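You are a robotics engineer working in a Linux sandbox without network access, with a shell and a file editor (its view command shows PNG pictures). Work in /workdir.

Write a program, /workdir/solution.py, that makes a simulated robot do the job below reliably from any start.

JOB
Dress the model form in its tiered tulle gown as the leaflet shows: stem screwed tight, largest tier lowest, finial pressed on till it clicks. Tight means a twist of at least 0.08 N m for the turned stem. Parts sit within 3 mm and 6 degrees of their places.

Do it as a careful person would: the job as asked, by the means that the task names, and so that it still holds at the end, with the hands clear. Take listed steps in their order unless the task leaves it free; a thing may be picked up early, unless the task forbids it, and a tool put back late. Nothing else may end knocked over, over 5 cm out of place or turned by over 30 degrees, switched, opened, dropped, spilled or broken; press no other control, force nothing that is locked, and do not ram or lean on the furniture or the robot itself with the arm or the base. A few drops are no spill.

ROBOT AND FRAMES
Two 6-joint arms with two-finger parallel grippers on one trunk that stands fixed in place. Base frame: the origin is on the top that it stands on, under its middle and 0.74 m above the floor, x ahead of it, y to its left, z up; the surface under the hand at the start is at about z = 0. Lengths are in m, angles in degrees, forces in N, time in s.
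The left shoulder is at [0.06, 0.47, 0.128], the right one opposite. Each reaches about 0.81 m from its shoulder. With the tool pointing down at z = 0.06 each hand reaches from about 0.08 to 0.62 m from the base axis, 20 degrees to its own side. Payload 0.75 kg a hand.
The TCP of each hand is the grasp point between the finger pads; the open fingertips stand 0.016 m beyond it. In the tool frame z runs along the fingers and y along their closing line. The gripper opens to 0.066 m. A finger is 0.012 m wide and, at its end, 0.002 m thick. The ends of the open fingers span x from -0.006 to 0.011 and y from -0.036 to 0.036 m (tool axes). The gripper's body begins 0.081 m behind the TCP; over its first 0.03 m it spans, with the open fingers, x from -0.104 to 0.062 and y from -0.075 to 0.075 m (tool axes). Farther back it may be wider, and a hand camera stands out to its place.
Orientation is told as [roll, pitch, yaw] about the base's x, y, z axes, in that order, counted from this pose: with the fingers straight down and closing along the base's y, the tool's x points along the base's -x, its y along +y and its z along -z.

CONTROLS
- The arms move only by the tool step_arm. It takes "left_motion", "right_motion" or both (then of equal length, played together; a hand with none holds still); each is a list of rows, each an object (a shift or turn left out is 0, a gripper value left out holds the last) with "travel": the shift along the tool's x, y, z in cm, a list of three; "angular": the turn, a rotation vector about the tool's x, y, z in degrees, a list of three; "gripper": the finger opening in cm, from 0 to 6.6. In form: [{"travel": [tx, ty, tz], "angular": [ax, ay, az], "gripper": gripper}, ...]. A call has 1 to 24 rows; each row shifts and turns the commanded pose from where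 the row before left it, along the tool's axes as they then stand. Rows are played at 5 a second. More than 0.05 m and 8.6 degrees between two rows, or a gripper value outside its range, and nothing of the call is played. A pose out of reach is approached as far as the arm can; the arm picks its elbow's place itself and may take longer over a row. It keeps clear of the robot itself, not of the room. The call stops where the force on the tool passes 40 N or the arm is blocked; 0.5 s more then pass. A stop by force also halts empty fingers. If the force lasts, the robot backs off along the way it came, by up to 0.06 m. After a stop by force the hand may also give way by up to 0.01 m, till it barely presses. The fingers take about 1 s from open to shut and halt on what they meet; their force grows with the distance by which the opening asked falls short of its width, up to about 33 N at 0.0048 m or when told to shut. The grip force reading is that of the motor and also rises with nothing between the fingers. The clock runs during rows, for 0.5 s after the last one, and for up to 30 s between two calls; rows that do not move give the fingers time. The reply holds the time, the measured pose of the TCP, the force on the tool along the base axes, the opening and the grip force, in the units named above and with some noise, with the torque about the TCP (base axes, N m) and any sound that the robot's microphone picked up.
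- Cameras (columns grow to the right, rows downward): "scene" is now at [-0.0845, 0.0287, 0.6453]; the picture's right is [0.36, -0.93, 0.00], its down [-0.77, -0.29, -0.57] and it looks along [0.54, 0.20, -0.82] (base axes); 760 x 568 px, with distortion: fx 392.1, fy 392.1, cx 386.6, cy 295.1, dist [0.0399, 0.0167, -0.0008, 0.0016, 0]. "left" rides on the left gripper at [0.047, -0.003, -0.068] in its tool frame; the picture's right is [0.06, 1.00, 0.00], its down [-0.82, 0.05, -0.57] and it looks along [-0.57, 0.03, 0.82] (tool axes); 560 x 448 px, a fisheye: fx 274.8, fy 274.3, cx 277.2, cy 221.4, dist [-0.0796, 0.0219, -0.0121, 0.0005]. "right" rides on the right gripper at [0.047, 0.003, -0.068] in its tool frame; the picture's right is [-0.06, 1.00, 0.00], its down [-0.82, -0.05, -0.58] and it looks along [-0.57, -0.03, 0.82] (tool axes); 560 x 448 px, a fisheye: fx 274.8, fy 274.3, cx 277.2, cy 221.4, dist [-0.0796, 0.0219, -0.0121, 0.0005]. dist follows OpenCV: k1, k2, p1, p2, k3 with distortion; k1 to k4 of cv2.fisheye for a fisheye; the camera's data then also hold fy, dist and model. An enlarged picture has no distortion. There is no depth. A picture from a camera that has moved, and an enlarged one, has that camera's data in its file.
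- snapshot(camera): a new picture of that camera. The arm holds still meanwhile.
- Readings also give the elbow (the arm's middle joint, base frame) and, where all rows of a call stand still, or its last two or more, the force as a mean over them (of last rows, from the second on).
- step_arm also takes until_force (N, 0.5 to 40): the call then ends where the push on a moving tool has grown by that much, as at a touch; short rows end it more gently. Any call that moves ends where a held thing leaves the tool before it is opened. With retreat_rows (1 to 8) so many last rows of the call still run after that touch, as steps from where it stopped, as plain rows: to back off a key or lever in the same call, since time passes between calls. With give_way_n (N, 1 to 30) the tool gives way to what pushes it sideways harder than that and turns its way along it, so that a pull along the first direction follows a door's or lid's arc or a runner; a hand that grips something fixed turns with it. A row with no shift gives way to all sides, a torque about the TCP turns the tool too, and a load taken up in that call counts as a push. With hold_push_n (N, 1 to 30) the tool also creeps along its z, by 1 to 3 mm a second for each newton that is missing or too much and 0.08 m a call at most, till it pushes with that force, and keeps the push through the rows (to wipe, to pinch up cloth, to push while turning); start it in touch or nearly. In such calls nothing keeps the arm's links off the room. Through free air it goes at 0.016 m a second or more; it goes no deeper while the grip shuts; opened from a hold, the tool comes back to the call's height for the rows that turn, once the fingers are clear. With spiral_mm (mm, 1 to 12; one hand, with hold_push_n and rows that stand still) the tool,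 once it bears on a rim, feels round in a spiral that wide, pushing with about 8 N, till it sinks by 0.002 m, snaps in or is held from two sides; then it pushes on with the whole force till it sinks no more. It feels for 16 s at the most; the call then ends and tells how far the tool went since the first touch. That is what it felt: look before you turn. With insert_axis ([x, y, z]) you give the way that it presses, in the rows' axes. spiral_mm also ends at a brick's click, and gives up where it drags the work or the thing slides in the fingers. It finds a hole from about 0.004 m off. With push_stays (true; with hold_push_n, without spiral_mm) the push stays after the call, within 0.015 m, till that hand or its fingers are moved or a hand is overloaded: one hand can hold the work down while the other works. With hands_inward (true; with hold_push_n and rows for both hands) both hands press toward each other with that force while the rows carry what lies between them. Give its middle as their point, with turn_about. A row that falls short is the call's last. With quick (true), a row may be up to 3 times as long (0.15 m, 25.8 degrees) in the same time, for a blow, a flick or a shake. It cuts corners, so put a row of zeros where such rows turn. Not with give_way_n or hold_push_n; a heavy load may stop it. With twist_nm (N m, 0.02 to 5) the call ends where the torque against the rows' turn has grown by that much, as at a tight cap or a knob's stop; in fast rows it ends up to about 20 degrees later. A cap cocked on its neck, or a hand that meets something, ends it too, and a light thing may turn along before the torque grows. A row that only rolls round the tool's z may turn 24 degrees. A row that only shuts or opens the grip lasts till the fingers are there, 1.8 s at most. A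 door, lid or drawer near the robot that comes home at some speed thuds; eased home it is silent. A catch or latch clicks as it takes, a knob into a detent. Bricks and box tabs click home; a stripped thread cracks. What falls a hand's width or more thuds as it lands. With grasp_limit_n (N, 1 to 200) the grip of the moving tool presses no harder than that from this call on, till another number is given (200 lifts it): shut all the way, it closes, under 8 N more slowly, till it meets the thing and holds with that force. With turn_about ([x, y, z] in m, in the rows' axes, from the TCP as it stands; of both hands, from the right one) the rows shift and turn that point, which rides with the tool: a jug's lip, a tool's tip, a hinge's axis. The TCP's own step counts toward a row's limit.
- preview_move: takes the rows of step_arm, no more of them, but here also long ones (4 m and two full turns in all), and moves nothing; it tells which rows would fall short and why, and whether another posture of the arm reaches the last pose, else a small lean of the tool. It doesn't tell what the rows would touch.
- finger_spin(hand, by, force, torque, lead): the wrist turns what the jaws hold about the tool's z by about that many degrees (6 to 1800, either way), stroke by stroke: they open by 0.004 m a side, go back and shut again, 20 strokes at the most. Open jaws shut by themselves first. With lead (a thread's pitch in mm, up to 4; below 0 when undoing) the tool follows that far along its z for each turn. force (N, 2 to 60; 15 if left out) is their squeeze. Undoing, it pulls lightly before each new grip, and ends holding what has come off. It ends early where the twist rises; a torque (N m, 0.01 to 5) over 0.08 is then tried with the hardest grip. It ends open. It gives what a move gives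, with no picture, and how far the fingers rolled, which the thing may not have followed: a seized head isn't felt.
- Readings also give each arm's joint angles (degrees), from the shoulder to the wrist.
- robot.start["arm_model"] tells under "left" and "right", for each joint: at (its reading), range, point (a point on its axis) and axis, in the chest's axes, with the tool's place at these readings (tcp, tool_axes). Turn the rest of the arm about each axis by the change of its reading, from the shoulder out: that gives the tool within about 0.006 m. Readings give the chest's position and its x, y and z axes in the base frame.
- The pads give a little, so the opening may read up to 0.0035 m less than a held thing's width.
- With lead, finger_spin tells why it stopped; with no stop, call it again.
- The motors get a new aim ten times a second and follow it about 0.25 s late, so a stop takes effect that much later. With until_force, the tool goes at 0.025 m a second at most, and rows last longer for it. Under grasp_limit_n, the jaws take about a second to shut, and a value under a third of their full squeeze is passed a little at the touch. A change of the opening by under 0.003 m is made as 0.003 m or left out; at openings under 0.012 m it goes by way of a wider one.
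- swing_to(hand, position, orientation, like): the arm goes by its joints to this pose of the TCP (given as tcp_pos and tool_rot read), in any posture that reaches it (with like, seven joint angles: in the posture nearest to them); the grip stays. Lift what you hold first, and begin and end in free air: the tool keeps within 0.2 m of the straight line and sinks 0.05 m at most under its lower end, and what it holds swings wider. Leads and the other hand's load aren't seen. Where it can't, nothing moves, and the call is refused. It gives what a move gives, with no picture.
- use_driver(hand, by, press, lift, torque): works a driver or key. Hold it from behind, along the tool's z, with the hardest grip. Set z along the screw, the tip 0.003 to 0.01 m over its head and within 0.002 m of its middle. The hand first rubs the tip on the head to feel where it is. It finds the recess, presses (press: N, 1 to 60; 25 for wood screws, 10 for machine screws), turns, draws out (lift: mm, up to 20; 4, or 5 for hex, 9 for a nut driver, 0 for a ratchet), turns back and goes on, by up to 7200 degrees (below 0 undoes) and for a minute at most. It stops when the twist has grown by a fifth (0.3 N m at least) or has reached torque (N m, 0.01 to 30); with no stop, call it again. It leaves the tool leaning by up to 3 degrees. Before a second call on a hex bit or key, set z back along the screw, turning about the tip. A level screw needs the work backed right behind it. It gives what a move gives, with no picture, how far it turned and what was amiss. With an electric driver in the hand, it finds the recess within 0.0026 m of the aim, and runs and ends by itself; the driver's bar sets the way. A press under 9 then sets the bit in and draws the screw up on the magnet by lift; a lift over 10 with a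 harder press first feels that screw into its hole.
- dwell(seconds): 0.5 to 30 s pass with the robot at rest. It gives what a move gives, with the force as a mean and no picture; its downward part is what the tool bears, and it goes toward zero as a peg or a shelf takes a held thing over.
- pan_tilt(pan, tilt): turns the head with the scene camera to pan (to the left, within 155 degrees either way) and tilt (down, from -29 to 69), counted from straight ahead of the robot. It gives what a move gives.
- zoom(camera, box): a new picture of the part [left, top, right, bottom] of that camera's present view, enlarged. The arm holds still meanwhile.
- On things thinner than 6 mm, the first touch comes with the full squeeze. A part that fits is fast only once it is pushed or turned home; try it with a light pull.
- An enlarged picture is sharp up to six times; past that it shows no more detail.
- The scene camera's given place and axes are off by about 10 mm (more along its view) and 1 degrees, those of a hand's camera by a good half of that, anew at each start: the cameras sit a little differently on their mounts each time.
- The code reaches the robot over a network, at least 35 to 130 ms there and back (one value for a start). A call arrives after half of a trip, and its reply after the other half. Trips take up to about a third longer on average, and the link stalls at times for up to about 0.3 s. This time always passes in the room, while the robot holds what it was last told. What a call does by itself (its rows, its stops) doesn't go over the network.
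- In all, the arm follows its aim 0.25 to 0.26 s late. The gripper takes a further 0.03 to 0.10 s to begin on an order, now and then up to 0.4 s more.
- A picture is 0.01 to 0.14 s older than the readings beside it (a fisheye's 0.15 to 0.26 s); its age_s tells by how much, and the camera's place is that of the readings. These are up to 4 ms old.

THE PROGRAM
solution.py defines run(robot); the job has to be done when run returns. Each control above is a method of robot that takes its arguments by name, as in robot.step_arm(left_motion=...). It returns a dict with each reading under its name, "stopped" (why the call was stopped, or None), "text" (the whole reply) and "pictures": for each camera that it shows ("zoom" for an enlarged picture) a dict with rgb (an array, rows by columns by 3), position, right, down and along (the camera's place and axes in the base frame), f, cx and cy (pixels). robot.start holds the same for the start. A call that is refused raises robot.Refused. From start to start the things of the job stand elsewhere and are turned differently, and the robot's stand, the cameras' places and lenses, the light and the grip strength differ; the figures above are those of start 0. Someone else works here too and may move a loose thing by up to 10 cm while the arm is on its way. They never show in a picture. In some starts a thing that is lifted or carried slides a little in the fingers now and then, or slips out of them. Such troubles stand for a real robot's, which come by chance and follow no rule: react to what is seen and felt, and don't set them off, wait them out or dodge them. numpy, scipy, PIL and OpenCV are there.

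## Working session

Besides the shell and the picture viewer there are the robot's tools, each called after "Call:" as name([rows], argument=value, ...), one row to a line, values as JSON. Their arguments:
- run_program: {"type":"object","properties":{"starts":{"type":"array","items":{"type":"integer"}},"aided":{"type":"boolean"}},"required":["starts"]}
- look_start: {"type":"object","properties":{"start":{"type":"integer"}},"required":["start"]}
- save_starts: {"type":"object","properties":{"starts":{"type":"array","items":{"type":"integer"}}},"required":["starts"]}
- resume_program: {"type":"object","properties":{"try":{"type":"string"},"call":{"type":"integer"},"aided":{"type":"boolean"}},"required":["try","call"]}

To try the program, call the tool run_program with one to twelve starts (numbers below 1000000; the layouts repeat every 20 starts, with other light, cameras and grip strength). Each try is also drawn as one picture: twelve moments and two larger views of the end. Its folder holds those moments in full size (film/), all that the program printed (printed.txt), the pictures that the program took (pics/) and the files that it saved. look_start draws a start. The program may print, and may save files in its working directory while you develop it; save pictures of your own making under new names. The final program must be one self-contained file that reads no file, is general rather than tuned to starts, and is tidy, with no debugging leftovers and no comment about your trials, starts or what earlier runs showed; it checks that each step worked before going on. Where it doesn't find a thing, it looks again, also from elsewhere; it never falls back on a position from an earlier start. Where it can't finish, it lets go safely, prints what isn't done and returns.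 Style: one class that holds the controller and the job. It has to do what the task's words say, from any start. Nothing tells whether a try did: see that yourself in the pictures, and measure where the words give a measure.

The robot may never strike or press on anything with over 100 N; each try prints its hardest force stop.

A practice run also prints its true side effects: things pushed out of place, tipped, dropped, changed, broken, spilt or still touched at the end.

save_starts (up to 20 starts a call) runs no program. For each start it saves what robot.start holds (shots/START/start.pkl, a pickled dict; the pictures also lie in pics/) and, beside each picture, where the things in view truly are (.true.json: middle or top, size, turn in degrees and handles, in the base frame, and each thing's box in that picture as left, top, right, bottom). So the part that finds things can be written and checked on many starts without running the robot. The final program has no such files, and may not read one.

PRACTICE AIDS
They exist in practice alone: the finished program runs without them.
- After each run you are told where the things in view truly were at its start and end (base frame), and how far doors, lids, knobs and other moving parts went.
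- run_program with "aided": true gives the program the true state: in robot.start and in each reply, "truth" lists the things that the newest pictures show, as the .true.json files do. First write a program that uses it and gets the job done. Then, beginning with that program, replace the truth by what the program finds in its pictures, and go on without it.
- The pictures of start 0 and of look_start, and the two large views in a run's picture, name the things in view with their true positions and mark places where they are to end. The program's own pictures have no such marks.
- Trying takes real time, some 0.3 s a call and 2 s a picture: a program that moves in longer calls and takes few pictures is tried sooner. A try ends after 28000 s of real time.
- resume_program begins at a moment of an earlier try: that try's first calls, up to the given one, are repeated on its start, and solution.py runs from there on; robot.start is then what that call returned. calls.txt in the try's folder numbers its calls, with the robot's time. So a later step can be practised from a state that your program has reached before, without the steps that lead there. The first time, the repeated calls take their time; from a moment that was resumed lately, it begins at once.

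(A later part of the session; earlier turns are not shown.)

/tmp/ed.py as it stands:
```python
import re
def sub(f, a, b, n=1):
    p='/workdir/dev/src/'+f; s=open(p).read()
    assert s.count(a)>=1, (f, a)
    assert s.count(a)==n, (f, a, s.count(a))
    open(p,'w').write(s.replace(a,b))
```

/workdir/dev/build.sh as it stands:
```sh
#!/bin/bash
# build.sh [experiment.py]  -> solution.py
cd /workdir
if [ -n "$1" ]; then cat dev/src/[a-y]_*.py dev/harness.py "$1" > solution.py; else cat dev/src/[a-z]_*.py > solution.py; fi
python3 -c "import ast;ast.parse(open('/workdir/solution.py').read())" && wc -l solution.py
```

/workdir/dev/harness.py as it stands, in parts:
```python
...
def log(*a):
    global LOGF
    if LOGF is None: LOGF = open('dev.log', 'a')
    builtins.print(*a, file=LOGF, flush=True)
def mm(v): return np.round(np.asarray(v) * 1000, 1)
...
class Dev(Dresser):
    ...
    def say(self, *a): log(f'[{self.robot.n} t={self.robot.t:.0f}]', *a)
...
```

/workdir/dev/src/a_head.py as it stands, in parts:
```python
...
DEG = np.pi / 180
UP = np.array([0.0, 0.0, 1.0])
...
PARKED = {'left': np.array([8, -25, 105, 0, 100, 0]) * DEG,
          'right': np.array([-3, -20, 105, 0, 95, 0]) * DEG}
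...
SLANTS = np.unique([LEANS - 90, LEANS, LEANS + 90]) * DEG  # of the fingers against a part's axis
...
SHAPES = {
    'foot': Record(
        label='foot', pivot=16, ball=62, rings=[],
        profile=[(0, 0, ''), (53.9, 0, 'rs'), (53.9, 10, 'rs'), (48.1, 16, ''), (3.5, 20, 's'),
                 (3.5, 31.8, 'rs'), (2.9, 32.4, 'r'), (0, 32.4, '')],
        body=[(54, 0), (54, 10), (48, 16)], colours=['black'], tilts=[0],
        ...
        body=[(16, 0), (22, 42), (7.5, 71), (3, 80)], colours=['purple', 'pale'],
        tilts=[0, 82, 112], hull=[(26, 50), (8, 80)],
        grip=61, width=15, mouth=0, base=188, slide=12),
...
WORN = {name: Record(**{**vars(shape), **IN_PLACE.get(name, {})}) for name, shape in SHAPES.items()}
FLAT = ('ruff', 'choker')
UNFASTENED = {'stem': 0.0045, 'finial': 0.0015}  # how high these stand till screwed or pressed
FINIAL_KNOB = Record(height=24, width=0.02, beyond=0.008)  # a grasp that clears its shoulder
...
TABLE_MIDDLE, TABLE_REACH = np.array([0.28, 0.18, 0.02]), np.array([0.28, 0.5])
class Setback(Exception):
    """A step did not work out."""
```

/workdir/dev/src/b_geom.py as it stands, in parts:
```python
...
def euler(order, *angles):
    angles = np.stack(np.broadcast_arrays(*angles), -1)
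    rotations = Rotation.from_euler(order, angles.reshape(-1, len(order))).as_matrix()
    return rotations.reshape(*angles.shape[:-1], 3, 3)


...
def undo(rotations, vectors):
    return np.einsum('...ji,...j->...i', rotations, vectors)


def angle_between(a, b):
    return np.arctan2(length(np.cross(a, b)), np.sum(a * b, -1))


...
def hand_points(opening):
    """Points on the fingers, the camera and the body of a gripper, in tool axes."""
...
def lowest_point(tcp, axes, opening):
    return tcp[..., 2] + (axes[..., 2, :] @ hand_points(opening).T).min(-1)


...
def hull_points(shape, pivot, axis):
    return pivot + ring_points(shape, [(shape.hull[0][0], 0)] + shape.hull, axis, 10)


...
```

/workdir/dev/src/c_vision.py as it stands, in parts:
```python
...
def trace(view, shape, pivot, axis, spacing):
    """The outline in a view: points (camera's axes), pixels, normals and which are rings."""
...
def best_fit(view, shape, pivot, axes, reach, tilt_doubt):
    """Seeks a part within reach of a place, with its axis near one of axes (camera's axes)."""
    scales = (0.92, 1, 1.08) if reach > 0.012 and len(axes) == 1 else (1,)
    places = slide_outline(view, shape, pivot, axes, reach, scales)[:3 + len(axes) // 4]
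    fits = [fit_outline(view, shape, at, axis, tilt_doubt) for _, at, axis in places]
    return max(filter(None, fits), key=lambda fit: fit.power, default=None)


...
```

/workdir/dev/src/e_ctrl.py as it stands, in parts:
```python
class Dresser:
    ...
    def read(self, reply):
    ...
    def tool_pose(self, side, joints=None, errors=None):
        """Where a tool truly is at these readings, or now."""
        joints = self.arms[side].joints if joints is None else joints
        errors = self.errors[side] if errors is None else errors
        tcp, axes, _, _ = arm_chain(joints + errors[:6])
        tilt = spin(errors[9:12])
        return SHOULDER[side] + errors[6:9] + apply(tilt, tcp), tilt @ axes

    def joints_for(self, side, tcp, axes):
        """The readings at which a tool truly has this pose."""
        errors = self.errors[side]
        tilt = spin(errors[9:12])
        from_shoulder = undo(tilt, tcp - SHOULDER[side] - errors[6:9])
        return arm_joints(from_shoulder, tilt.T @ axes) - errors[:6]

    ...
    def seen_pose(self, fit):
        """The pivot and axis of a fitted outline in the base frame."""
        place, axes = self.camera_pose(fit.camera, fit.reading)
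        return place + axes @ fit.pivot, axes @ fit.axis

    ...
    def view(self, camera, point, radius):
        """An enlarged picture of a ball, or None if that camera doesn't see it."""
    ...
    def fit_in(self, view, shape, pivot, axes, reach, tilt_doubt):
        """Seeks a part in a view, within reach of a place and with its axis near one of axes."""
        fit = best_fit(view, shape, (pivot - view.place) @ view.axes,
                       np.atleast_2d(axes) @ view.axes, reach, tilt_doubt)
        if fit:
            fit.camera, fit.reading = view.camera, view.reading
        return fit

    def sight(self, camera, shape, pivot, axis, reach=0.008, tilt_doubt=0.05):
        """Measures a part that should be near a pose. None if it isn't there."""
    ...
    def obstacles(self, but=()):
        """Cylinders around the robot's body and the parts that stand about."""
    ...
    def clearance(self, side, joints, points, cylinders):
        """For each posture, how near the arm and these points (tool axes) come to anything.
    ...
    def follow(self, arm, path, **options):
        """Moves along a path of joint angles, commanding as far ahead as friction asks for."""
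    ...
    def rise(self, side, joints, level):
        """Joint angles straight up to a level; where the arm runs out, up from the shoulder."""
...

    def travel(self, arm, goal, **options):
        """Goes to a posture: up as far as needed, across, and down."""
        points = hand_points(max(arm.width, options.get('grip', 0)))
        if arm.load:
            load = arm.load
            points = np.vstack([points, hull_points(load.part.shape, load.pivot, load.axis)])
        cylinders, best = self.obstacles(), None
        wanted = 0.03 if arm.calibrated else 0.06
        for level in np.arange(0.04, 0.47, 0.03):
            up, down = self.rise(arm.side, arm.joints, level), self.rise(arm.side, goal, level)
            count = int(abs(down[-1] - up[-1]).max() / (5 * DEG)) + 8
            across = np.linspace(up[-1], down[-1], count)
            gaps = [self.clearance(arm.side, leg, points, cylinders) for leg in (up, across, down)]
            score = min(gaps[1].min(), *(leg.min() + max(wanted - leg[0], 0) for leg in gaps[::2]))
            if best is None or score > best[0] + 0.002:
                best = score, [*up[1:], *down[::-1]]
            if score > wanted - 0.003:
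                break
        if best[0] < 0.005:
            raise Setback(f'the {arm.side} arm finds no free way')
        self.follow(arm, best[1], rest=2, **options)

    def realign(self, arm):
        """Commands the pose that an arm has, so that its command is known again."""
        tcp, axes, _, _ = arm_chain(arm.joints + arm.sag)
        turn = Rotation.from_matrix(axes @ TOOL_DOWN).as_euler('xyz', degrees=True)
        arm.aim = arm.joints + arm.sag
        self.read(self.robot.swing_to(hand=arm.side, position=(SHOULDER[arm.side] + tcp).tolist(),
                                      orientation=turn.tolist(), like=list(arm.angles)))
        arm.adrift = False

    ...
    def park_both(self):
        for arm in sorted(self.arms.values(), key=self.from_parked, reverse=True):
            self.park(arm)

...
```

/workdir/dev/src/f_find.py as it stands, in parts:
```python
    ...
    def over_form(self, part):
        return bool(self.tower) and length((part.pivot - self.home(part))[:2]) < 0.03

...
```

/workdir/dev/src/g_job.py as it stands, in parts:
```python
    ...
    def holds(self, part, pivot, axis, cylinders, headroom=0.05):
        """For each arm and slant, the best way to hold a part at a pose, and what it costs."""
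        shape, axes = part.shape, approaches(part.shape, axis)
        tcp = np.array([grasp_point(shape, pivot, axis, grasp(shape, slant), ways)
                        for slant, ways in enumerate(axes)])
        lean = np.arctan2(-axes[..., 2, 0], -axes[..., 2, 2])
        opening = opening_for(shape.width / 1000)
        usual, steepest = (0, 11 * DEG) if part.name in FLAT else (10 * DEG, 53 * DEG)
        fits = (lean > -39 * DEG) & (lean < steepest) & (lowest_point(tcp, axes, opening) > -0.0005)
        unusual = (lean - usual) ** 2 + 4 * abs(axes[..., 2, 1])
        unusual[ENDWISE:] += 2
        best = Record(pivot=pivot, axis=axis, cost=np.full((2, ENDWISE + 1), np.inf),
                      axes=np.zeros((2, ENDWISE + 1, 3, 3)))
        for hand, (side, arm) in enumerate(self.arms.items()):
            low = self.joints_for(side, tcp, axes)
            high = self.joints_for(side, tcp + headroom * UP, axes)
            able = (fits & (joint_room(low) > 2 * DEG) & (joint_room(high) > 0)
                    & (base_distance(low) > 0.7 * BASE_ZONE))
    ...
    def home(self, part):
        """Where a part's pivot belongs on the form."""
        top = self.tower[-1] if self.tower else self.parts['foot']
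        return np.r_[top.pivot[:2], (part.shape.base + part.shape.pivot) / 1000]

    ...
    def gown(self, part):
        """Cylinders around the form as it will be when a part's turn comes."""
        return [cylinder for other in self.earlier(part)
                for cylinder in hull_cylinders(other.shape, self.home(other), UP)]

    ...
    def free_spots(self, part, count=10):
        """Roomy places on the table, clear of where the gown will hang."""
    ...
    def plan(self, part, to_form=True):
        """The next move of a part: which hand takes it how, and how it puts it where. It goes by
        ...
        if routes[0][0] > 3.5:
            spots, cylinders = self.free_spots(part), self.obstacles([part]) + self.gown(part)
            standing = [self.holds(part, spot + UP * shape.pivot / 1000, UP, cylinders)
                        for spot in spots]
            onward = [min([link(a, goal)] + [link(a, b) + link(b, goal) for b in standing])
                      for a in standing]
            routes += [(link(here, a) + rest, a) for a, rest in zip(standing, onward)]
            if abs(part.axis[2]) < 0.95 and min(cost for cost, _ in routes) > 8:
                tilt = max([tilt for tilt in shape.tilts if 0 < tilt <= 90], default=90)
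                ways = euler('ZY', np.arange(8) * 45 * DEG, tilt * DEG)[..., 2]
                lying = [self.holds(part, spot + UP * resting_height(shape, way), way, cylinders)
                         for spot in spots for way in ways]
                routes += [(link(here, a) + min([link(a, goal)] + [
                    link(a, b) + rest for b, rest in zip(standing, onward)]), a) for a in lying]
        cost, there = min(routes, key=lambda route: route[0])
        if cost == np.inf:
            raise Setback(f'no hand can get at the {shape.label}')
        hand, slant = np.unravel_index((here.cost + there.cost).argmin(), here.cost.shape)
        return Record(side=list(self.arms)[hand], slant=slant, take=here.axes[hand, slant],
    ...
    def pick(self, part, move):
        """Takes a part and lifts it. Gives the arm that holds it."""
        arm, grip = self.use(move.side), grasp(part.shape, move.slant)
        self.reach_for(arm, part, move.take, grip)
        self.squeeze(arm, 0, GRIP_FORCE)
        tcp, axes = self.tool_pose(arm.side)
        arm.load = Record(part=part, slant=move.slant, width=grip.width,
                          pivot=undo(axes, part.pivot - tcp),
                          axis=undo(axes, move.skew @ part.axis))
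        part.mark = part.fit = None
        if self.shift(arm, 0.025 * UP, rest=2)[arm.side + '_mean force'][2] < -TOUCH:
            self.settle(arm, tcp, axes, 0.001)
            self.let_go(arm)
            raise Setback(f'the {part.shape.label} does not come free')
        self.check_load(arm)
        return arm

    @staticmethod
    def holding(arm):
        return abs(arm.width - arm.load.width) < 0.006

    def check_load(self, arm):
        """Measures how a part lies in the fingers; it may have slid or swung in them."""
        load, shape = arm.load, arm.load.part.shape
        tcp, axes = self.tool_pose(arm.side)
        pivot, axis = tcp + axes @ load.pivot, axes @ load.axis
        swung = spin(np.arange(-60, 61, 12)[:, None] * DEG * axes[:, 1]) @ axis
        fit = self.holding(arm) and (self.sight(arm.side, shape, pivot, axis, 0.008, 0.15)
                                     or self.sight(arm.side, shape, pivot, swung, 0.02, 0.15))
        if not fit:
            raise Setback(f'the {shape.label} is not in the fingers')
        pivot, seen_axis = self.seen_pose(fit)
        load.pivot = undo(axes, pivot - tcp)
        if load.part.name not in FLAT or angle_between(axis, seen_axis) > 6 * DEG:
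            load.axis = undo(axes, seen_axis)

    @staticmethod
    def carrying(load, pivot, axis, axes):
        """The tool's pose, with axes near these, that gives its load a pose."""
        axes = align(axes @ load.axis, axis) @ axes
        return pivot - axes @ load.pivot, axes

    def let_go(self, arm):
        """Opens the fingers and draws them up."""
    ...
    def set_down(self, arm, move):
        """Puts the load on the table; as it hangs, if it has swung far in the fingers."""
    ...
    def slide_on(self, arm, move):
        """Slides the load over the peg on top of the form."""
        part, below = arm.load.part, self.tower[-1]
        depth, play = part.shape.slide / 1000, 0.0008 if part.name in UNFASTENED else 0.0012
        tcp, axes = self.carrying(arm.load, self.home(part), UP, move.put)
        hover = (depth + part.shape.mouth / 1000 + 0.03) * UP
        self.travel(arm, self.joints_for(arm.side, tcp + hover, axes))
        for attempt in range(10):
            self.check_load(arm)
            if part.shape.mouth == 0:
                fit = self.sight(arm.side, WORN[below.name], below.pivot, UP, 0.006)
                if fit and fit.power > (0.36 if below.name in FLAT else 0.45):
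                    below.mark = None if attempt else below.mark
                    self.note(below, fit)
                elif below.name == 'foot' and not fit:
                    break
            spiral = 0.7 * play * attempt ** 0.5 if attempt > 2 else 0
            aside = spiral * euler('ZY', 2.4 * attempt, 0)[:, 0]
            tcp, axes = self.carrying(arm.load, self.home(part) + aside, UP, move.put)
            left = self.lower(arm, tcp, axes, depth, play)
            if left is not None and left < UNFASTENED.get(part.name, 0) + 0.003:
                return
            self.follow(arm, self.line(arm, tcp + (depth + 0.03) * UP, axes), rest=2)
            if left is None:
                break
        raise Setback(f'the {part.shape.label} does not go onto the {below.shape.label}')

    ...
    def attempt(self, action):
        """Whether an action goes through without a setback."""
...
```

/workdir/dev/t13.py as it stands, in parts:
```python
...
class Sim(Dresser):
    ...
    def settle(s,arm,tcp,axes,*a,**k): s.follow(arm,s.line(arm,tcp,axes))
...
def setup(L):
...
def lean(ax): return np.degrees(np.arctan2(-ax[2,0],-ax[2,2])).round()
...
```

```bash
cd /workdir/dev; python3 - <<'E'
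exec(open('/tmp/ed.py').read())
sub('g_job.py', "            if left is not None and left < UNFASTENED.get(part.name, 0) + 0.003:\n                return\n",
 "            if left is not None and left < depth - 0.0035:  # it may have slid in the fingers\n                return\n")
E
ls /workdir/runs/045_start131/fits | awk -F_ '$1>=660 && $1<=690' | grep jpg | tr '\n' ' '; python3 - <<'E'
import cv2,numpy as np
d='/workdir/runs/045_start131/fits/'
ims=[cv2.resize(cv2.imread(d+f),(560,448)) for f in ['0664_left_largest.jpg','0667_scene_cage.jpg','0684_left_cage.jpg']]
cv2.imwrite('/workdir/view/m.png',np.hstack(ims))
E
```

```text
0664_left_largest.jpg 0666_left_largest.jpg 0667_scene_cage.jpg 0669_scene_survey.jpg 0670_scene_small.jpg 0671_scene_survey.jpg 0672_scene_survey.jpg 0673_scene_survey.jpg 0674_scene_survey.jpg 0675_scene_survey.jpg 0676_scene_survey.jpg 0678_left_survey.jpg 0680_left_survey.jpg 0681_left_largest.jpg 0684_left_cage.jpg 0686_left_largest.jpg 
```

View /workdir/view/m.png

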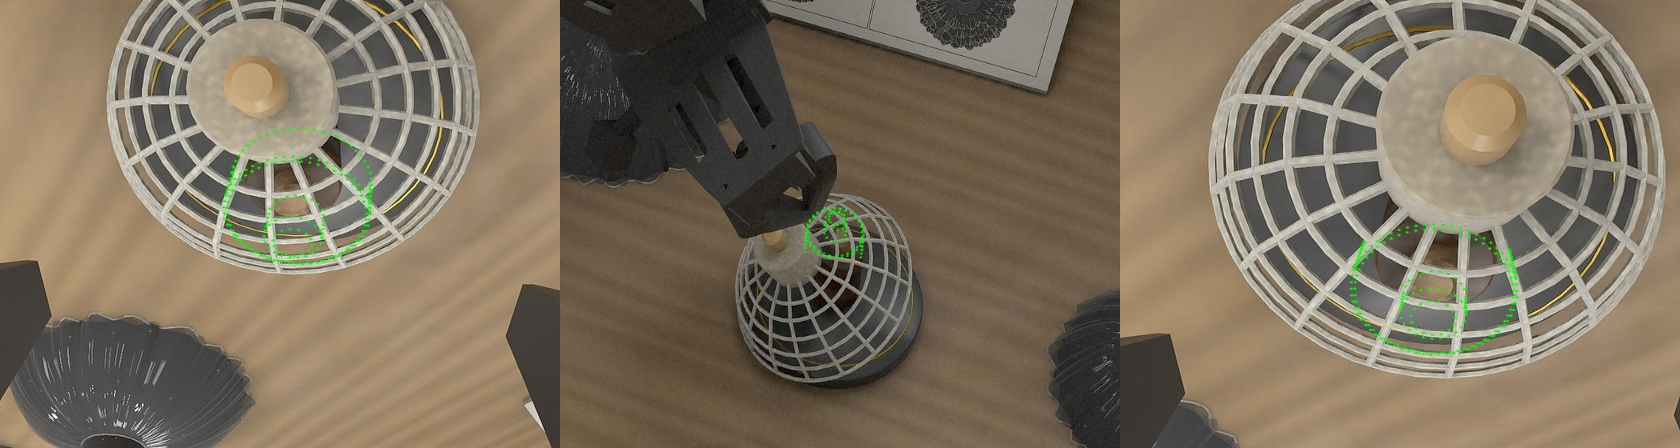

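```bash
cd /workdir/dev; sed -n 1,25p t37.py; cat > t40.py <<'E'
import sys,pickle,glob,time
src=''.join(open(f'/workdir/dev/src/{f}').read() for f in ['a_head.py','b_geom.py','c_vision.py','d_colour.py'])
exec(src)
def load(f):
    d=pickle.load(open(f,'rb')); rgb=cv2.imread(f[:-4]+'.raw.webp')[...,::-1].copy()
    d['v']=Record(**d['view'],rgb=rgb,blurred={},fields={},tone=np.log(rgb+np.float32(25))); return d
if __name__=='__main__':
  askew = euler('ZY', np.arange(12) * 30 * DEG, 18 * DEG)[..., 2]
  for f in ['0664_left_largest','0666_left_largest','0684_left_cage','0808_left_largest','0810_left_largest']:
    d=load('/workdir/runs/045_start131/fits/'+f+'.pkl'); place,axes=d['pose']
    for name,z in(('cage',0.08),('largest',0.104)):
        t=time.time(); fit=best_fit(d['v'],SHAPES[name],(np.array([.326,.118,z])-place)@axes,askew@axes,0.035,0.2)
        print(f,name,round(fit.power,2),(1000*(place+axes@fit.pivot)).round(1),np.degrees(np.arccos((axes@fit.axis)[2])).round(1),round(time.time()-t,1))
E
python3 t40.py
```

```text
import sys,pickle,glob,copy
from core import *
S=SHAPES['bodice']
def var(r,zs=(0,10,20,30,41),sh=(24,47)):
    s=copy.deepcopy(S); P=S.profile
    s.profile=P[:3]+[(r[0],0,'rs')]+[(a,z,'s') for a,z in zip(r[1:-1],zs[1:-1])]+[(r[-1],zs[-1],'')]+P[5:]; return s
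def load(f):
    d=pickle.load(open(f,'rb')); rgb=cv2.imread(f[:-4]+'.raw.webp')[...,::-1]
    d['v']=mkview(dict(d['view'],rgb=rgb)); d['f']=f; return d
good=[load(glob.glob(f'/workdir/runs/{r}/fits/{n:04d}_left_bodice.pkl')[0]) for r,ns in (('045_start132',(566,764,813,820,826,833,838)),('040_start92',(553,559,571,577))) for n in ns]
def score(r,show=False):
    s=var(r); out=[]
    for d in good:
        fit=fit_outline(d['v'],s,d['fit']['pivot'],d['fit']['axis'],.15)
        if fit: fit=fit_outline(d['v'],s,fit.pivot,fit.axis,.15)
        out.append(fit)
    if show: return s,out
    return np.mean([f.power for f in out if f])
if __name__=='__main__':
    best=max(([15.5+w,15.5+w+(b-15.5-w)*.2,15.5+w+(b-15.5-w)*.5,15.5+w+(b-15.5-w)*.8,b] for b in (22,23,24,25,26) for w in (0,.7,1.5)),key=score); r=np.array(best); sc=score(r); print(r,sc)
    for step in (1,.5,.5,.25):
        for i in range(5):
            for sg in (1,-1):
                while True:
                    q=r.copy(); q[i]+=sg*step; s2=score(q)
0664_left_largest cage 0.37 [314.7 111.7  74.4] 22.4 0.1
0664_left_largest largest 0.29 [313.2 116.1  87.1] 21.9 0.2
0666_left_largest cage 0.3 [293.1 104.3  51.6] 16.0 0.1
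0666_left_largest largest 0.25 [319.7 125.   79.8] 24.8 0.1
0684_left_cage cage 0.32 [305.9 112.2  67.1] 13.5 0.2
0684_left_cage largest 0.25 [301.9 112.6  82.2] 13.1 0.2
0808_left_largest cage 0.36 [317.5 116.4  78.4] 22.1 0.1
0808_left_largest largest 0.32 [316.2 121.1  86.4] 22.8 0.2
0810_left_largest cage 0.31 [341.4 144.4  45.8] 21.1 0.1
0810_left_largest largest 0.26 [315.1 119.9  81. ] 18.2 0.1
```

```bash
cd /workdir/dev; cat > t41.py <<'E'
from t40 import *
def drawfit(v,shape,p,a):
    im=(255*(v.rgb/255.)**0.7).astype('u1').copy()
    for u in trace(v,shape,p,a,8)[1]: cv2.circle(im,tuple((u*16).round().astype(int).tolist()),18,(0,255,0),-1,cv2.LINE_AA,4)
    return im[...,::-1].copy()
if __name__=='__main__':
  askew = euler('ZY', np.arange(12) * 30 * DEG, 18 * DEG)[..., 2]; ims=[]
  for f in ['0664_left_largest','0684_left_cage','0808_left_largest']:
    d=load('/workdir/runs/045_start131/fits/'+f+'.pkl'); place,axes=d['pose']
    fit=best_fit(d['v'],SHAPES['cage'],(np.array([.326,.118,.08])-place)@axes,askew@axes,0.035,0.2)
    ims.append(drawfit(d['v'],SHAPES['cage'],fit.pivot,fit.axis))
  cv2.imwrite('/workdir/view/m.png',np.hstack(ims))
E
python3 t41.py
```

```text
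(no output)
```

View /workdir/view/m.png

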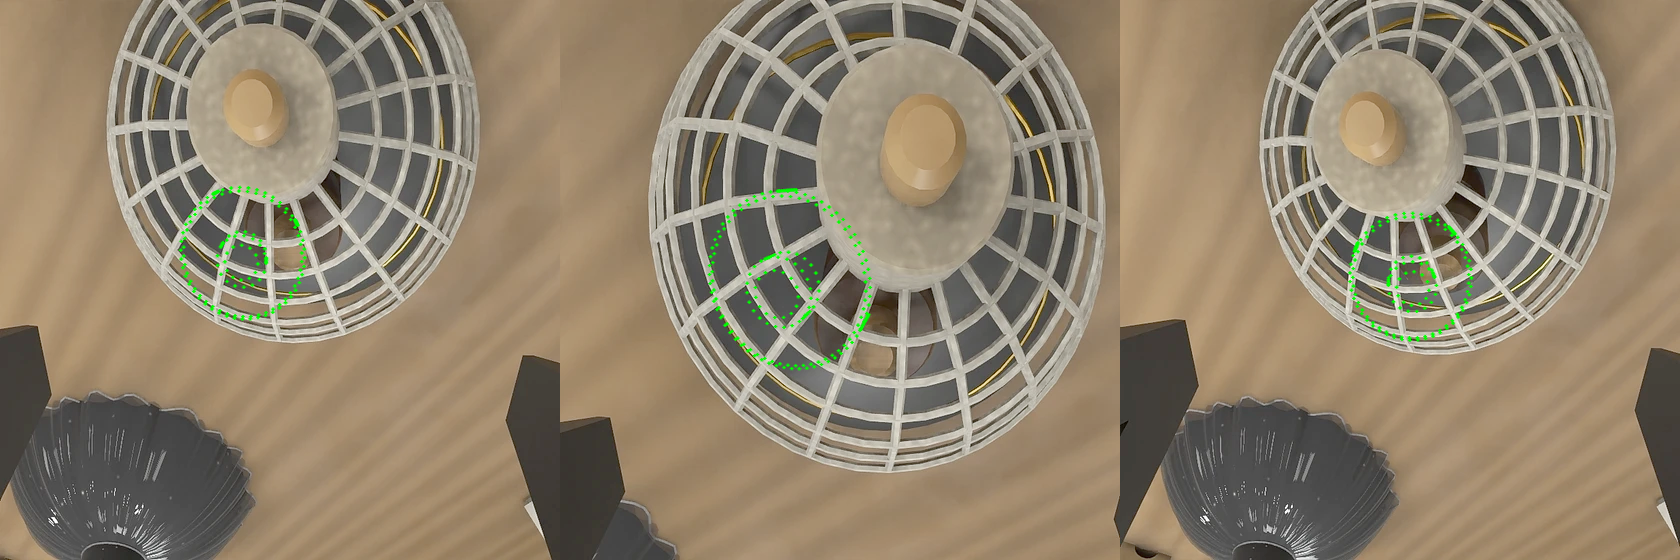

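```bash
cd /workdir/dev; cat > t42.py <<'E'
from t41 import *
askew = euler('ZY', np.arange(12) * 30 * DEG, 18 * DEG)[..., 2]
for f in ['0664_left_largest','0666_left_largest','0684_left_cage','0808_left_largest','0810_left_largest']:
    d=load('/workdir/runs/045_start131/fits/'+f+'.pkl'); place,axes=d['pose']
    for name,z in(('cage',0.09),('cage',0.10),('cage',.11),('largest',0.104),('largest',0.119)):
        t=time.time(); fit=best_fit(d['v'],SHAPES[name],(np.array([.326,.118,z])-place)@axes,askew@axes,0.04,0.2)
        print(f,name,z,round(fit.power,2),(1000*(place+axes@fit.pivot)).round(1),np.degrees(np.arccos((axes@fit.axis)[2])).round(1),round(time.time()-t,1))
E
python3 t42.py
```

```text
0664_left_largest cage 0.09 0.36 [322.8 122.8  83.2] 20.2 0.2
0664_left_largest cage 0.1 0.36 [321.6 125.6  91.6] 20.4 0.2
0664_left_largest cage 0.11 0.38 [321.  127.2  96.5] 20.6 0.2
0664_left_largest largest 0.104 0.29 [313.2 116.1  87.1] 21.9 0.2
0664_left_largest largest 0.119 0.3 [317.1 130.4 104.4] 18.8 0.2
0666_left_largest cage 0.09 0.3 [330.3 130.2  77.2] 14.4 0.2
0666_left_largest cage 0.1 0.29 [318.2 125.3  84.9] 13.9 0.2
0666_left_largest cage 0.11 0.31 [326.9 131.6  81.9] 15.0 0.2
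0666_left_largest largest 0.104 0.25 [319.7 125.   79.8] 24.8 0.2
0666_left_largest largest 0.119 0.23 [318.9 124.5  85.7] 14.1 0.2
0684_left_cage cage 0.09 0.27 [327.4 129.8  89.5] 14.8 0.2
0684_left_cage cage 0.1 0.28 [312.  116.3  90.8] 16.6 0.2
0684_left_cage cage 0.11 0.28 [311.1 116.8  94.6] 21.1 0.2
0684_left_cage largest 0.104 0.25 [301.9 112.6  82.2] 13.1 0.2
0684_left_cage largest 0.119 0.3 [318.4 123.6 102.5] 13.8 0.2
0808_left_largest cage 0.09 0.38 [316.2 121.5  84.7] 18.7 0.1
0808_left_largest cage 0.1 0.36 [314.7 123.   88.3] 19.0 0.1
0808_left_largest cage 0.11 0.32 [323.3 132.1  90.4] 22.5 0.2
0808_left_largest largest 0.104 0.32 [316.2 121.1  86.4] 22.8 0.2
0808_left_largest largest 0.119 0.3 [315.3 126.1  98.9] 18.4 0.2
0810_left_largest cage 0.09 0.35 [323.5 125.5  68. ] 26.9 0.1
0810_left_largest cage 0.1 0.33 [317.2 130.7  76.2] 27.7 0.1
0810_left_largest cage 0.11 0.29 [317.  131.2  77. ] 26.9 0.1
0810_left_largest largest 0.104 0.26 [315.1 119.9  81. ] 18.2 0.2
0810_left_largest largest 0.119 0.26 [312.9 121.8  83.9] 14.8 0.2
```

```bash
cd /workdir/dev; cat t13.py core.py 2>/dev/null | head -80; cat r1.py
```

```text
# offline planner check
import sys,json,pickle,time
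from core import *
import vis
class Fake:
    class Refused(Exception): pass
    def __init__(s,start): s.start=start
HH=np.array([[-0.003,0.053,-0.104,0.029],[-0.104,0.017,-0.132,0.011],[0,0.023,-0.031,0.023],[0.065,-0.015,-0.087,-0.012]]); BB=np.array([[0.034,0.025,0.055,0.078],[-0.025,0.04,0.057,0.078],[0.003,0.002,0.167,0.037]])
HH=np.vstack([HH,HH*[1,-1,1,1]]); BB=np.vstack([BB,BB*[1,-1,1,1]])
class Sim(Dresser):
    def follow(s,arm,path,**kw):
        arm.joints=arm.aim=np.array(path[-1]); s.worst=min(s.worst,joint_room(np.array(path)).min())
        if 'grip' in kw: arm.width=kw['grip']
        return {arm.side+'_mean force':[0,0,0]}
    previews=0
    def permitted(s,arm,tcp,axes):
        tcp = tcp + 0.004 * unit((SHOULDER[arm.side] - tcp) * [1, 1, 0])
        way = s.joints_for(arm.side, tcp + np.linspace(0.06, -0.002, 4)[:, None] * UP, axes)
        if base_distance(way).min() > BASE_ZONE: return True
        s.previews+=1; t,A,_,_=arm_chain(way); P=(t+[0,0,.128])[:,None]+np.einsum('nij,pj->npi',A,HH[:,:3])
        return (length(P[:,:,None]-BB[:,:3])-HH[:,3][:,None]-BB[:,3]).min()>0
    def settle(s,arm,tcp,axes,*a,**k): s.follow(arm,s.line(arm,tcp,axes))
    def squeeze(s,arm,o,f=200): arm.width=o
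    def sight(s,*a,**k): return Record()
    def note(s,*a): pass
    def check_load(s,arm): arm.width=arm.load.width
def truth(L):
    T={}
    for c in ('left','right','scene'):
        d=json.load(open(f'/workdir/shots/{L}/pics/000_{c}.true.json')); d=d if isinstance(d,list) else d['things']
        for t in d:
            if t['name'] in vis.NAMES: T[vis.NAMES[t['name']]]=t
    return T
def setup(L):
    D=Sim(Fake(pickle.load(open(f'/workdir/shots/{L}/start.pkl','rb')))); T=truth(L); D.worst=9
    if len(T)<12:
        import tiles
        T={**tiles.load([r for r in tiles.RUNS if r.endswith(str(20+L))][0])[1],**T}
    for n,p in D.parts.items():
        b,a=vis.true_pose(T[n]); c=np.array(T[n]['centre'])
        if a[2]>.99: a=UP
        p.pivot,p.axis,p.lost=c+a*(p.shape.pivot/1000-vis.HEIGHT[n]/2000),a,False
    D.ground=D.covered(); D.area=ConvexHull(D.ground)
    for a in D.arms.values(): a.calibrated=True; a.joints=a.aim=PARKED[a.side]
    D.tower=[D.parts['foot']]
    return D
def lean(ax): return np.degrees(np.arctan2(-ax[2,0],-ax[2,2])).round()
def simulate(L):
    D=setup(L); out=[]; t0=time.process_time()
    try:
        while len(D.tower)<12:
            D.park_both(); part=D.next_part()
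            for o in list(D.parts.values())[len(D.tower)+1:]:
                if len(D.tower)>1 and D.in_the_way(o):
                    m=D.plan(o,to_form=False); out.append(f'CLEAR:{o.name}'); D.set_down(D.pick(o,m),m)
            txt=part.name[:3]
            out.append(txt)
            for i in range(5):
                m=D.plan(part); (m.final and part.shape.mouth and D.measure_peg(part,m)); arm=D.pick(part,m); out[-1]+=f'.{m.side[0].upper()}{"E"*int(m.slant==ENDWISE)}{lean(m.take):.0f}'+(f'>{lean(m.put):.0f}' if lean(m.put)!=lean(m.take) else '')
                if m.final: break
                D.set_down(arm,m)
            tcp,axes=D.carrying(arm.load,D.home(part),UP,m.put)
            D.travel(arm,D.joints_for(arm.side,tcp+(part.shape.slide+part.shape.mouth+30)/1000*UP,axes)); D.settle(arm,tcp,axes); D.let_go(arm)
            if part.name=='stem':
                arm=D.take_on_form(part,grasp(part.shape)); r=np.degrees(D.roll_range(arm)); out[-1]+=f'({arm.side[0]}{r[1]-r[0]:.0f})'; D.let_go(arm)
            if part.name=='finial': arm=D.take_on_form(part,FINIAL_KNOB); D.let_go(arm)
            D.tower.append(part)
        D.park_both()
    except Setback as e: out.append(f'!!! {e}')
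    print(L,f'{time.process_time()-t0:.0f}s room{np.degrees(D.worst):.0f} pv{D.previews}',' '.join(out),flush=True)
if __name__=='__main__':
    for L in eval(sys.argv[1]): simulate(L)
import glob
exec(''.join(open(_f).read() for _f in sorted(glob.glob('/workdir/dev/src/[a-y]_*.py'))))
np.set_printoptions(precision=3, suppress=True, linewidth=200)
def mkview(d):
    return Record(camera=d.get('camera'), f=d['f'], centre=np.array(d['centre']), size=np.array(d['rgb'].shape[1::-1]), rgb=d['rgb'], blurred={}, fields={}, tone=np.log(d['rgb'].astype('f4') + 25))
def drawfit(view, shape, pivot, axis, z=1, im=None):
    if im is None: im = cv2.resize((255 * (view.rgb / 255.) ** 0.7).astype('u1'), None, fx=z, fy=z, interpolation=cv2.INTER_CUBIC)
    for u in trace(view, shape, pivot, axis, 8)[1]: cv2.circle(im, tuple((((u + .5) * z - .5) * 16).round().astype(int).tolist()), 14, (0, 255, 0), -1, cv2.LINE_AA, 4)
@guard
def run(robot):
    D = Dev(robot, '/workdir/runs/041_start110/states/849.pkl'); D.dress(); D.say('END cpu', round(time.process_time()))
```

```bash
cd /workdir/dev; cat > t43.py <<'E'
from t13 import *
import t13
def sim(L,tilt,head):
    D=setup(L); P=list(D.parts.values())
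    for p in P[1:8]:
        p.pivot,p.axis=D.home(p),UP; D.tower.append(p)
    part=D.parts['bodice']; a=euler('ZY',head*DEG,tilt*DEG)[:,2]; mid=part.pivot.copy()
    part.axis=a; part.pivot=np.r_[mid[:2]+0.026*a[:2],0.0275 if tilt<90 else 0.008]
    out=''
    try:
        for i in range(4):
            m=D.plan(part); arm=D.pick(part,m); out+=f'.{m.side[0].upper()}{lean(m.take):.0f}>{lean(m.put):.0f}'+('' if m.final else 's' if m.axis[2]>.9 else 'l')
            if m.final: break
            D.set_down(arm,m)
            if m.axis[2]<.9:
                h=np.arctan2(m.axis[1],m.axis[0]); part.axis=euler('ZY',h,tilt*DEG)[:,2]; part.pivot[2]=0.0275 if tilt<90 else 0.008
        else: return out+'LOOP'
        tcp,axes=D.carrying(arm.load,D.home(part),UP,m.put)
        D.travel(arm,D.joints_for(arm.side,tcp+(part.shape.slide+part.shape.mouth+30)/1000*UP,axes)); D.settle(arm,tcp,axes); D.let_go(arm); D.park_both()
    except Setback as e: out+=f'!!{e}'
    return out
for tilt in (79,108):
    for L in eval(sys.argv[1]): print(tilt,L,' '.join(sim(L,tilt,h+17*L) for h in range(0,360,72)),flush=True)
E
time python3 t43.py 'range(0,20,3)'
```

```text
79 0 .L-11>-8l.L41>-38 .L41>-38 .L-27>52 .L1>-2l.L-27>52 .L-26>52
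79 3 .L-27>52 .L-11>-8l.L41>-38 .L-11>-8l.L41>-38 .L41>-38 .L-27>52
79 6 .L41>-38 .L41>-38 .L11>8l.L-27>52 .L11>8l.L-27>52 .L41>-38
79 9 .L8>12l.L41>-38 .L21>18l.L-27>52 .L-27>52 .L21>18l.L-27>52 .L41>-38
79 12 .L-1>2l.L41>-38 .L41>-38 .L-27>52 .L-27>52 .L-27>52
79 15 .L-27>52 .L-27>52 .L41>-38 .L-21>-18l.L41>-38 .L-11>-8l.L41>-38
79 18 .L11>8l.L-27>52 .L21>18l.L-27>52 .L49>-30 .L18>22l.L41>-38 .L-12>-8l.L41>-38
108 0 .L-12>-38l.L8>-18l.L8>-18l.L8>-18lLOOP .L8>-18l.L8>-18l.L8>-18l.L8>-18lLOOP .L8>-18l.L8>-18l.L8>-18l.L8>-18lLOOP .L-8>18l.L-8>18l.L-8>18l.L-8>18lLOOP .L2>28l.L-8>18l.L-8>18l.L-8>18lLOOP
108 3 .L2>28l.L12>38l.L12>38l.L12>38lLOOP .L-12>-38l.L-18>8l.L-8>18l.L-8>18lLOOP .L-2>-28l.L-8>18l.L12>38l.L12>38lLOOP .L-8>18l.L-8>18l.L-8>18l.L-8>18lLOOP .L-8>18l.L12>38l.R28>2l.R18>-8lLOOP
108 6 .L8>-18l.L8>-18l.L8>-18l.L8>-18lLOOP .L8>-18l.L8>-18l.L8>-18l.L8>-18lLOOP .L-2>-28l.L8>-18l.L8>-18l.L8>-18lLOOP .L2>28l.L-8>18l.L-8>18l.L-8>18lLOOP .L-8>18l.L-8>18l.L-8>18l.L-8>18lLOOP
108 9 .L19>-8l.L8>-18l.L8>-18l.L8>-18lLOOP .L-1>-28l.L-8>18l.L-8>18l.L-8>18lLOOP .L-8>18l.L-8>18l.L-8>18l.L-8>18lLOOP .L-2>-28l.L-8>18l.L-8>18l.L-8>18lLOOP .L18>-8l.L8>-18l.L8>-18l.L8>-18lLOOP
108 12 .L8>-18l.L8>-18l.L8>-18l.L8>-18lLOOP .L-18>8l.L-8>18l.L-8>18l.L-8>18lLOOP .L-8>18l.L-8>18l.L-8>18l.L-8>18lLOOP .L2>28l.L-8>18l.L-8>18l.L-8>18lLOOP .L-12>-38l.L-8>18l.L-8>18l.L-8>18lLOOP
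108 15 .L-8>18l.L-8>18l.L-8>18l.L-8>18lLOOP .L-8>18l.L-8>18l.L-8>18l.L-8>18lLOOP .L-8>18l.L-8>18l.L-8>18l.L-8>18lLOOP .L-12>-38l.L-8>18l.L-8>18l.L-8>18lLOOP .L-2>-28l.L-8>18l.L-8>18l.L-8>18lLOOP
108 18 .L1>28l.L-8>18l.L-8>18l.L-8>18lLOOP !!no hand can get at the bodice .L18>-8l.L8>-18l.L8>-18l.L8>-18lLOOP .L-9>18l.L-8>18l.L-8>18l.L-8>18lLOOP .L9>-18l.L8>-18l.L8>-18l.L8>-18lLOOP
real	5m20.907s
user	5m12.860s
sys	0m5.639s
```

```bash
cd /workdir/dev; python3 - <<'E'
exec(open('/tmp/ed.py').read())
sub('a_head.py', "FLAT = ('ruff', 'choker')\n", """# The bodice isn't round, but it lies on its front or back and then shows its full width.
LYING = {'bodice': Record(**{**vars(SHAPES['bodice']), 'profile': [
    *SHAPES['bodice'].profile[:3], (16, 0, 'rs'), (18.2, 10, 's'), (21.1, 20, 's'), (23.8, 30, 's'),
    (26.2, 41, ''), *SHAPES['bodice'].profile[5:]]})}
FLAT = ('ruff', 'choker')
# The least, usual and greatest lean of the fingers (degrees) where it isn't -39, 10 and 53.
LEAN_RANGES = {'ruff': (-39, 0, 11), 'choker': (-39, 0, 11), 'bodice': (-51, 10, 81)}
""")
sub('a_head.py', "tilts=[0, 82, 112]", "tilts=[0, 79, 110]")
sub('g_job.py', """        usual, steepest = (0, 11 * DEG) if part.name in FLAT else (10 * DEG, 53 * DEG)
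        fits = (lean > -39 * DEG) & (lean < steepest) & (lowest_point(tcp, axes, opening) > -0.0005)
""", """        least, usual, greatest = np.radians(LEAN_RANGES.get(part.name, (-39, 10, 53)))
        fits = (lean > least) & (lean < greatest) & (lowest_point(tcp, axes, opening) > -0.0005)
""")
sub('g_job.py', """                tilt = max([tilt for tilt in shape.tilts if 0 < tilt <= 90], default=90)
                ways = euler('ZY', np.arange(8) * 45 * DEG, tilt * DEG)[..., 2]
""", """                ways = euler('ZY', np.arange(8) * 45 * DEG, angle_between(part.axis, UP))[..., 2]
""")
sub('e_ctrl.py', """        fit = best_fit(view, shape, (pivot - view.place) @ view.axes,
                       np.atleast_2d(axes) @ view.axes, reach, tilt_doubt)
""", """        axes = np.atleast_2d(axes)
        if abs(axes[:, 2].mean()) < 0.5:
            shape = LYING.get(shape.label, shape)
        fit = best_fit(view, shape, (pivot - view.place) @ view.axes, axes @ view.axes, reach,
                       tilt_doubt)
""")
E
(python3 t43.py 'range(0,20,6)' > /tmp/a.txt &) ; time python3 t43.py 'range(3,20,6)'; sleep 20; cat /tmp/a.txt
```

```text
79 3 .L-27>52 .L29>-50 .L-1>-1l.L29>-50 .L41>-38 .L-49>30
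79 9 .L28>-50 .R-1>-1l!!the right arm finds no free way .R29>-50 .L21>21l.L-49>30 .L29>-50
79 15 .L29>-50 .L-49>30 .L-49>30 .L28>-50 .L29>-50
108 3 .L2>2l.L-38>70s.L10>10 .L-12>-12l.L-28>80 .L-12>-12l.L-28>80 .L-28>80 .L-38>70s.L10>10
108 9 .L1>2l.L-38>70 .R-1>-2l!!the right arm finds no free way .L-29>80 .L22>22l.L-38>70 .L-28>80
108 15 .L2>2l.L-38>70s.L10>10 .L-28>80 .L-38>70s.L10>10 .L-12>-12l.L-38>70s.L10>10 .L-12>-12l.L-38>70s.L10>10
79 0 .L-11>-11l.L29>-50 .L29>-50 .L29>-50 .L1>80 .R28>-50
79 6 .L29>-50 .L29>-50 .L29>-50 .L-9>70s.L10>10 .L-49>30
79 12 .L-1>-1l.L29>-50 .L-49>30 .L-27>52 .L-27>52 .L-27>52
79 18 .L11>11l.L-49>30 .L21>21l.L-49>30 .L29>-50 .L28>-50 .L-12>-11l.L29>-50
108 0 .L-12>-12l.L-38>70s.L10>10 .L-38>70s.L20>20 .L12>12l.L-38>70s.L10>10 .L2>2l.L-38>70s.L10>10 .L2>2l.L-38>70s.L10>10
108 6 .L-2>-2l.L-38>70s.L10>10 .L-38>70s.L10>10 .L12>12l.L-38>70s.L10>10 .L12>12l.L-38>70s.L10>10 .L-38>70s.L10>10
108 12 .L-2>-2l.L-38>70 .L-38>70 .L2>2l.L-38>70 .L22>22l.L-38>70 .L-20>-20l.L-38>70
real	0m49.145s
user	0m47.240s
sys	0m1.317s
```

```bash
cd /workdir/dev; cat > t44.py <<'E'
import sys; sys.argv=['','[]']
from t43 import *
old=Sim.travel
def travel(s,arm,goal,**k):
    try: return old(s,arm,goal,**k)
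    except Setback:
        print(arm.side,'load',bool(arm.load),np.degrees(arm.joints).round(),np.degrees(goal).round(),s.tool_pose(arm.side)[0],s.tool_pose(arm.side,goal)[0])
        pts=hand_points(arm.width)
        if arm.load: pts=np.vstack([pts,hull_points(arm.load.part.shape,arm.load.pivot,arm.load.axis)])
        for level in (.1,.2,.3,.4,.46):
            up, down = s.rise(arm.side, arm.joints, level), s.rise(arm.side, goal, level)
            across=np.linspace(up[-1],down[-1],12)
            print(level,[ (1000*s.clearance(arm.side,leg,pts,s.obstacles())).round().tolist() for leg in (up,across,down)])
        raise
Sim.travel=travel
print(sim(9,79,72+17*9))
E
python3 t44.py
```

```text
right load True [82. 40. 61. -6. 85. 37.] [45. 35. 68. -8. 78.  0.] [0.149 0.037 0.066] [ 0.442 -0.13   0.072]
0.1 [[14.0, 14.0, 14.0], [14.0, 13.0, -10.0, -31.0, -49.0, -55.0, -35.0, -14.0, 4.0, 25.0, 25.0, 26.0], [23.0, 25.0, 26.0]]
0.2 [[14.0, 14.0, 14.0, 14.0, 14.0, 14.0, 14.0, 8.0], [8.0, 26.0, 24.0, 10.0, -7.0, -16.0, 5.0, 21.0, 23.0, 22.0, 22.0, 23.0], [23.0, 25.0, 26.0, 27.0, 27.0, 27.0, 25.0, 23.0]]
0.3 [[14.0, 14.0, 14.0, 14.0, 14.0, 14.0, 14.0, 8.0, 1.0, -7.0, -15.0, -20.0, -21.0], [-21.0, 7.0, 34.0, 42.0, 42.0, 43.0, 43.0, 43.0, 44.0, 44.0, 45.0, 45.0], [23.0, 25.0, 26.0, 27.0, 27.0, 27.0, 25.0, 23.0, 28.0, 32.0, 37.0, 41.0, 45.0]]
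0.4 [[14.0, 14.0, 14.0, 14.0, 14.0, 14.0, 14.0, 8.0, 1.0, -7.0, -15.0, -20.0, -21.0, -17.0, -12.0, -3.0, 7.0, 16.0], [16.0, 36.0, 56.0, 59.0, 59.0, 59.0, 60.0, 60.0, 60.0, 60.0, 61.0, 61.0], [23.0, 25.0, 26.0, 27.0, 27.0, 27.0, 25.0, 23.0, 28.0, 32.0, 37.0, 41.0, 45.0, 49.0, 52.0, 55.0, 58.0, 61.0]]
0.46 [[14.0, 14.0, 14.0, 14.0, 14.0, 14.0, 14.0, 8.0, 1.0, -7.0, -15.0, -20.0, -21.0, -17.0, -12.0, -3.0, 7.0, 16.0, 28.0, 39.0, 52.0], [52.0, 65.0, 65.0, 66.0, 66.0, 66.0, 66.0, 66.0, 66.0, 67.0, 67.0, 67.0], [23.0, 25.0, 26.0, 27.0, 27.0, 27.0, 25.0, 23.0, 28.0, 32.0, 37.0, 41.0, 45.0, 49.0, 52.0, 55.0, 58.0, 61.0, 63.0, 65.0, 67.0]]
.R-1>-1l!!the right arm finds no free way
```

```bash
cd /workdir/dev; python3 - <<'E'
exec(open('/tmp/ed.py').read())
s=open('src/e_ctrl.py').read()
a=s.index("    def travel(self"); b=s.index("    def realign(")
new='''    def route(self, arm, start, goal, points):
        """The room that a way between two postures leaves, and that way: up as far as needed,
        across, and down."""
        cylinders, best = self.obstacles(), None
        wanted = 0.03 if arm.calibrated else 0.06
        for level in np.arange(0.04, 0.47, 0.03):
            up, down = self.rise(arm.side, start, level), self.rise(arm.side, goal, level)
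            count = int(abs(down[-1] - up[-1]).max() / (5 * DEG)) + 8
            across = np.linspace(up[-1], down[-1], count)
            gaps = [self.clearance(arm.side, leg, points, cylinders) for leg in (up, across, down)]
            room = min(gaps[1].min(), *(leg.min() + max(wanted - leg[0], 0) for leg in gaps[::2]))
            if best is None or room > best[0] + 0.002:
                best = room, [*up[1:], *down[::-1]]
            if room > wanted - 0.003:
                break
        return best

    def travel(self, arm, goal, **options):
        """Goes to a posture; by way of the parked one if there is no room otherwise."""
        points = hand_points(max(arm.width, options.get('grip', 0)))
        if arm.load:
            load = arm.load
            points = np.vstack([points, hull_points(load.part.shape, load.pivot, load.axis)])
        for stops in ([arm.joints, goal], [arm.joints, PARKED[arm.side], goal]):
            rooms, paths = zip(*(self.route(arm, a, b, points) for a, b in zip(stops, stops[1:])))
            if min(rooms) > 0.005:
                self.follow(arm, sum(paths, []), rest=2, **options)
                return
        raise Setback(f'the {arm.side} arm finds no free way')

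'''
open('src/e_ctrl.py','w').write(s[:a]+new+s[b:])

sub('g_job.py', '''        """Measures how a part lies in the fingers; it may have slid or swung in them."""
        load, shape = arm.load, arm.load.part.shape
''', '''        """Measures how a part lies in the fingers, as it may have slid or swung in them. Gives
        whether its outline shows there."""
        load, shape = arm.load, arm.load.part.shape
        if not self.holding(arm):
            raise Setback(f'the {shape.label} is not in the fingers')
''')
sub('g_job.py', '''        fit = self.holding(arm) and (self.sight(arm.side, shape, pivot, axis, 0.008, 0.15)
                                     or self.sight(arm.side, shape, pivot, swung, 0.02, 0.15))
        if not fit:
            raise Setback(f'the {shape.label} is not in the fingers')
        pivot, seen_axis = self.seen_pose(fit)
        load.pivot = undo(axes, pivot - tcp)
        if load.part.name not in FLAT or angle_between(axis, seen_axis) > 6 * DEG:
            load.axis = undo(axes, seen_axis)
''', '''        fit = (self.sight(arm.side, shape, pivot, axis, 0.008, 0.15)
               or self.sight(arm.side, shape, pivot, swung, 0.02, 0.15))
        if fit:
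            pivot, seen_axis = self.seen_pose(fit)
            load.pivot = undo(axes, pivot - tcp)
            if load.part.name not in FLAT or angle_between(axis, seen_axis) > 6 * DEG:
                load.axis = undo(axes, seen_axis)
        return bool(fit)
''')
sub('g_job.py', '''            self.check_load(arm)
            if part.shape.mouth == 0:
''', '''            if not self.check_load(arm):
                break
            if part.shape.mouth == 0:
''')
E
python3 t44.py; grep -n "CHECKPOINT bodice" /workdir/runs/044_start12[0-4]/dev.log /workdir/runs/045_start13[2-6]/dev.log
```

```text
.R-1>-1l.R29>-50
/workdir/runs/044_start120/dev.log:159:[724 t=657] CHECKPOINT bodice
/workdir/runs/044_start121/dev.log:156:[422 t=525] CHECKPOINT bodice
/workdir/runs/044_start122/dev.log:196:[669 t=609] CHECKPOINT bodice
/workdir/runs/044_start123/dev.log:193:[633 t=678] CHECKPOINT bodice
/workdir/runs/044_start124/dev.log:168:[465 t=529] CHECKPOINT bodice
/workdir/runs/045_start132/dev.log:170:[498 t=629] CHECKPOINT bodice
/workdir/runs/045_start132/dev.log:189:[712 t=700] CHECKPOINT bodice
/workdir/runs/045_start132/dev.log:204:[784 t=758] CHECKPOINT bodice
/workdir/runs/045_start133/dev.log:168:[452 t=518] CHECKPOINT bodice
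/workdir/runs/045_start134/dev.log:186:[771 t=708] CHECKPOINT bodice
/workdir/runs/045_start135/dev.log:172:[496 t=559] CHECKPOINT bodice
/workdir/runs/045_start136/dev.log:181:[696 t=662] CHECKPOINT bodice
```

```bash
cd /workdir/dev; cat > r2.py <<'E'
def lay_down(D, rng):
    part = D.parts['bodice']; shape = part.shape
    around = D.obstacles([part, *(D.tower if D.over_form(part) else [])])
    here = D.holds(part, part.pivot, part.axis, around)
    spots = D.free_spots(part, 8); cyl = D.obstacles([part]) + D.gown(part)
    for _ in range(60):
        spot = spots[rng.integers(len(spots))]; way = euler('ZY', rng.uniform(0, 6.28), 90 * DEG)[:, 2]
        there = D.holds(part, spot + UP * 0.026, way, cyl)
        c = here.cost + there.cost
        if c.min() < 6: break
    hand, slant = np.unravel_index(c.argmin(), c.shape)
    move = Record(side=list(D.arms)[hand], slant=slant, take=here.axes[hand, slant], put=there.axes[hand, slant], pivot=there.pivot, axis=there.axis, skew=np.eye(3), final=False)
    D.say('LAY', mm(spot), way, np.degrees(SLANTS[slant]).round())
    D.set_down(D.pick(part, move), move)
@guard
def run(robot):
    D = Dev(robot, STATE); rng = np.random.default_rng(SEED); part = D.parts['bodice']
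    for k in range(COUNT):
        if part in D.tower: D.tower.pop()
        D.attempt(lambda: lay_down(D, rng)); D.attempt(D.free_hands); part.lost = True; part.pivot = TABLE_MIDDLE
        n, free = 0, True
        while part not in D.tower and n < 5:
            free = D.attempt(D.step if free else D.free_hands); n += not free
        D.say('CYCLE', k, 'setbacks', n, part in D.tower)
        if part not in D.tower: break
        D.park_both()
E
mk(){ (echo "STATE='/workdir/runs/$1.pkl'; SEED=$2; COUNT=$3"; cat r2.py) > r2x.py; ./build.sh dev/r2x.py; }; mk 045_start133/states/452 1 6
```

```text
1885 solution.py
```

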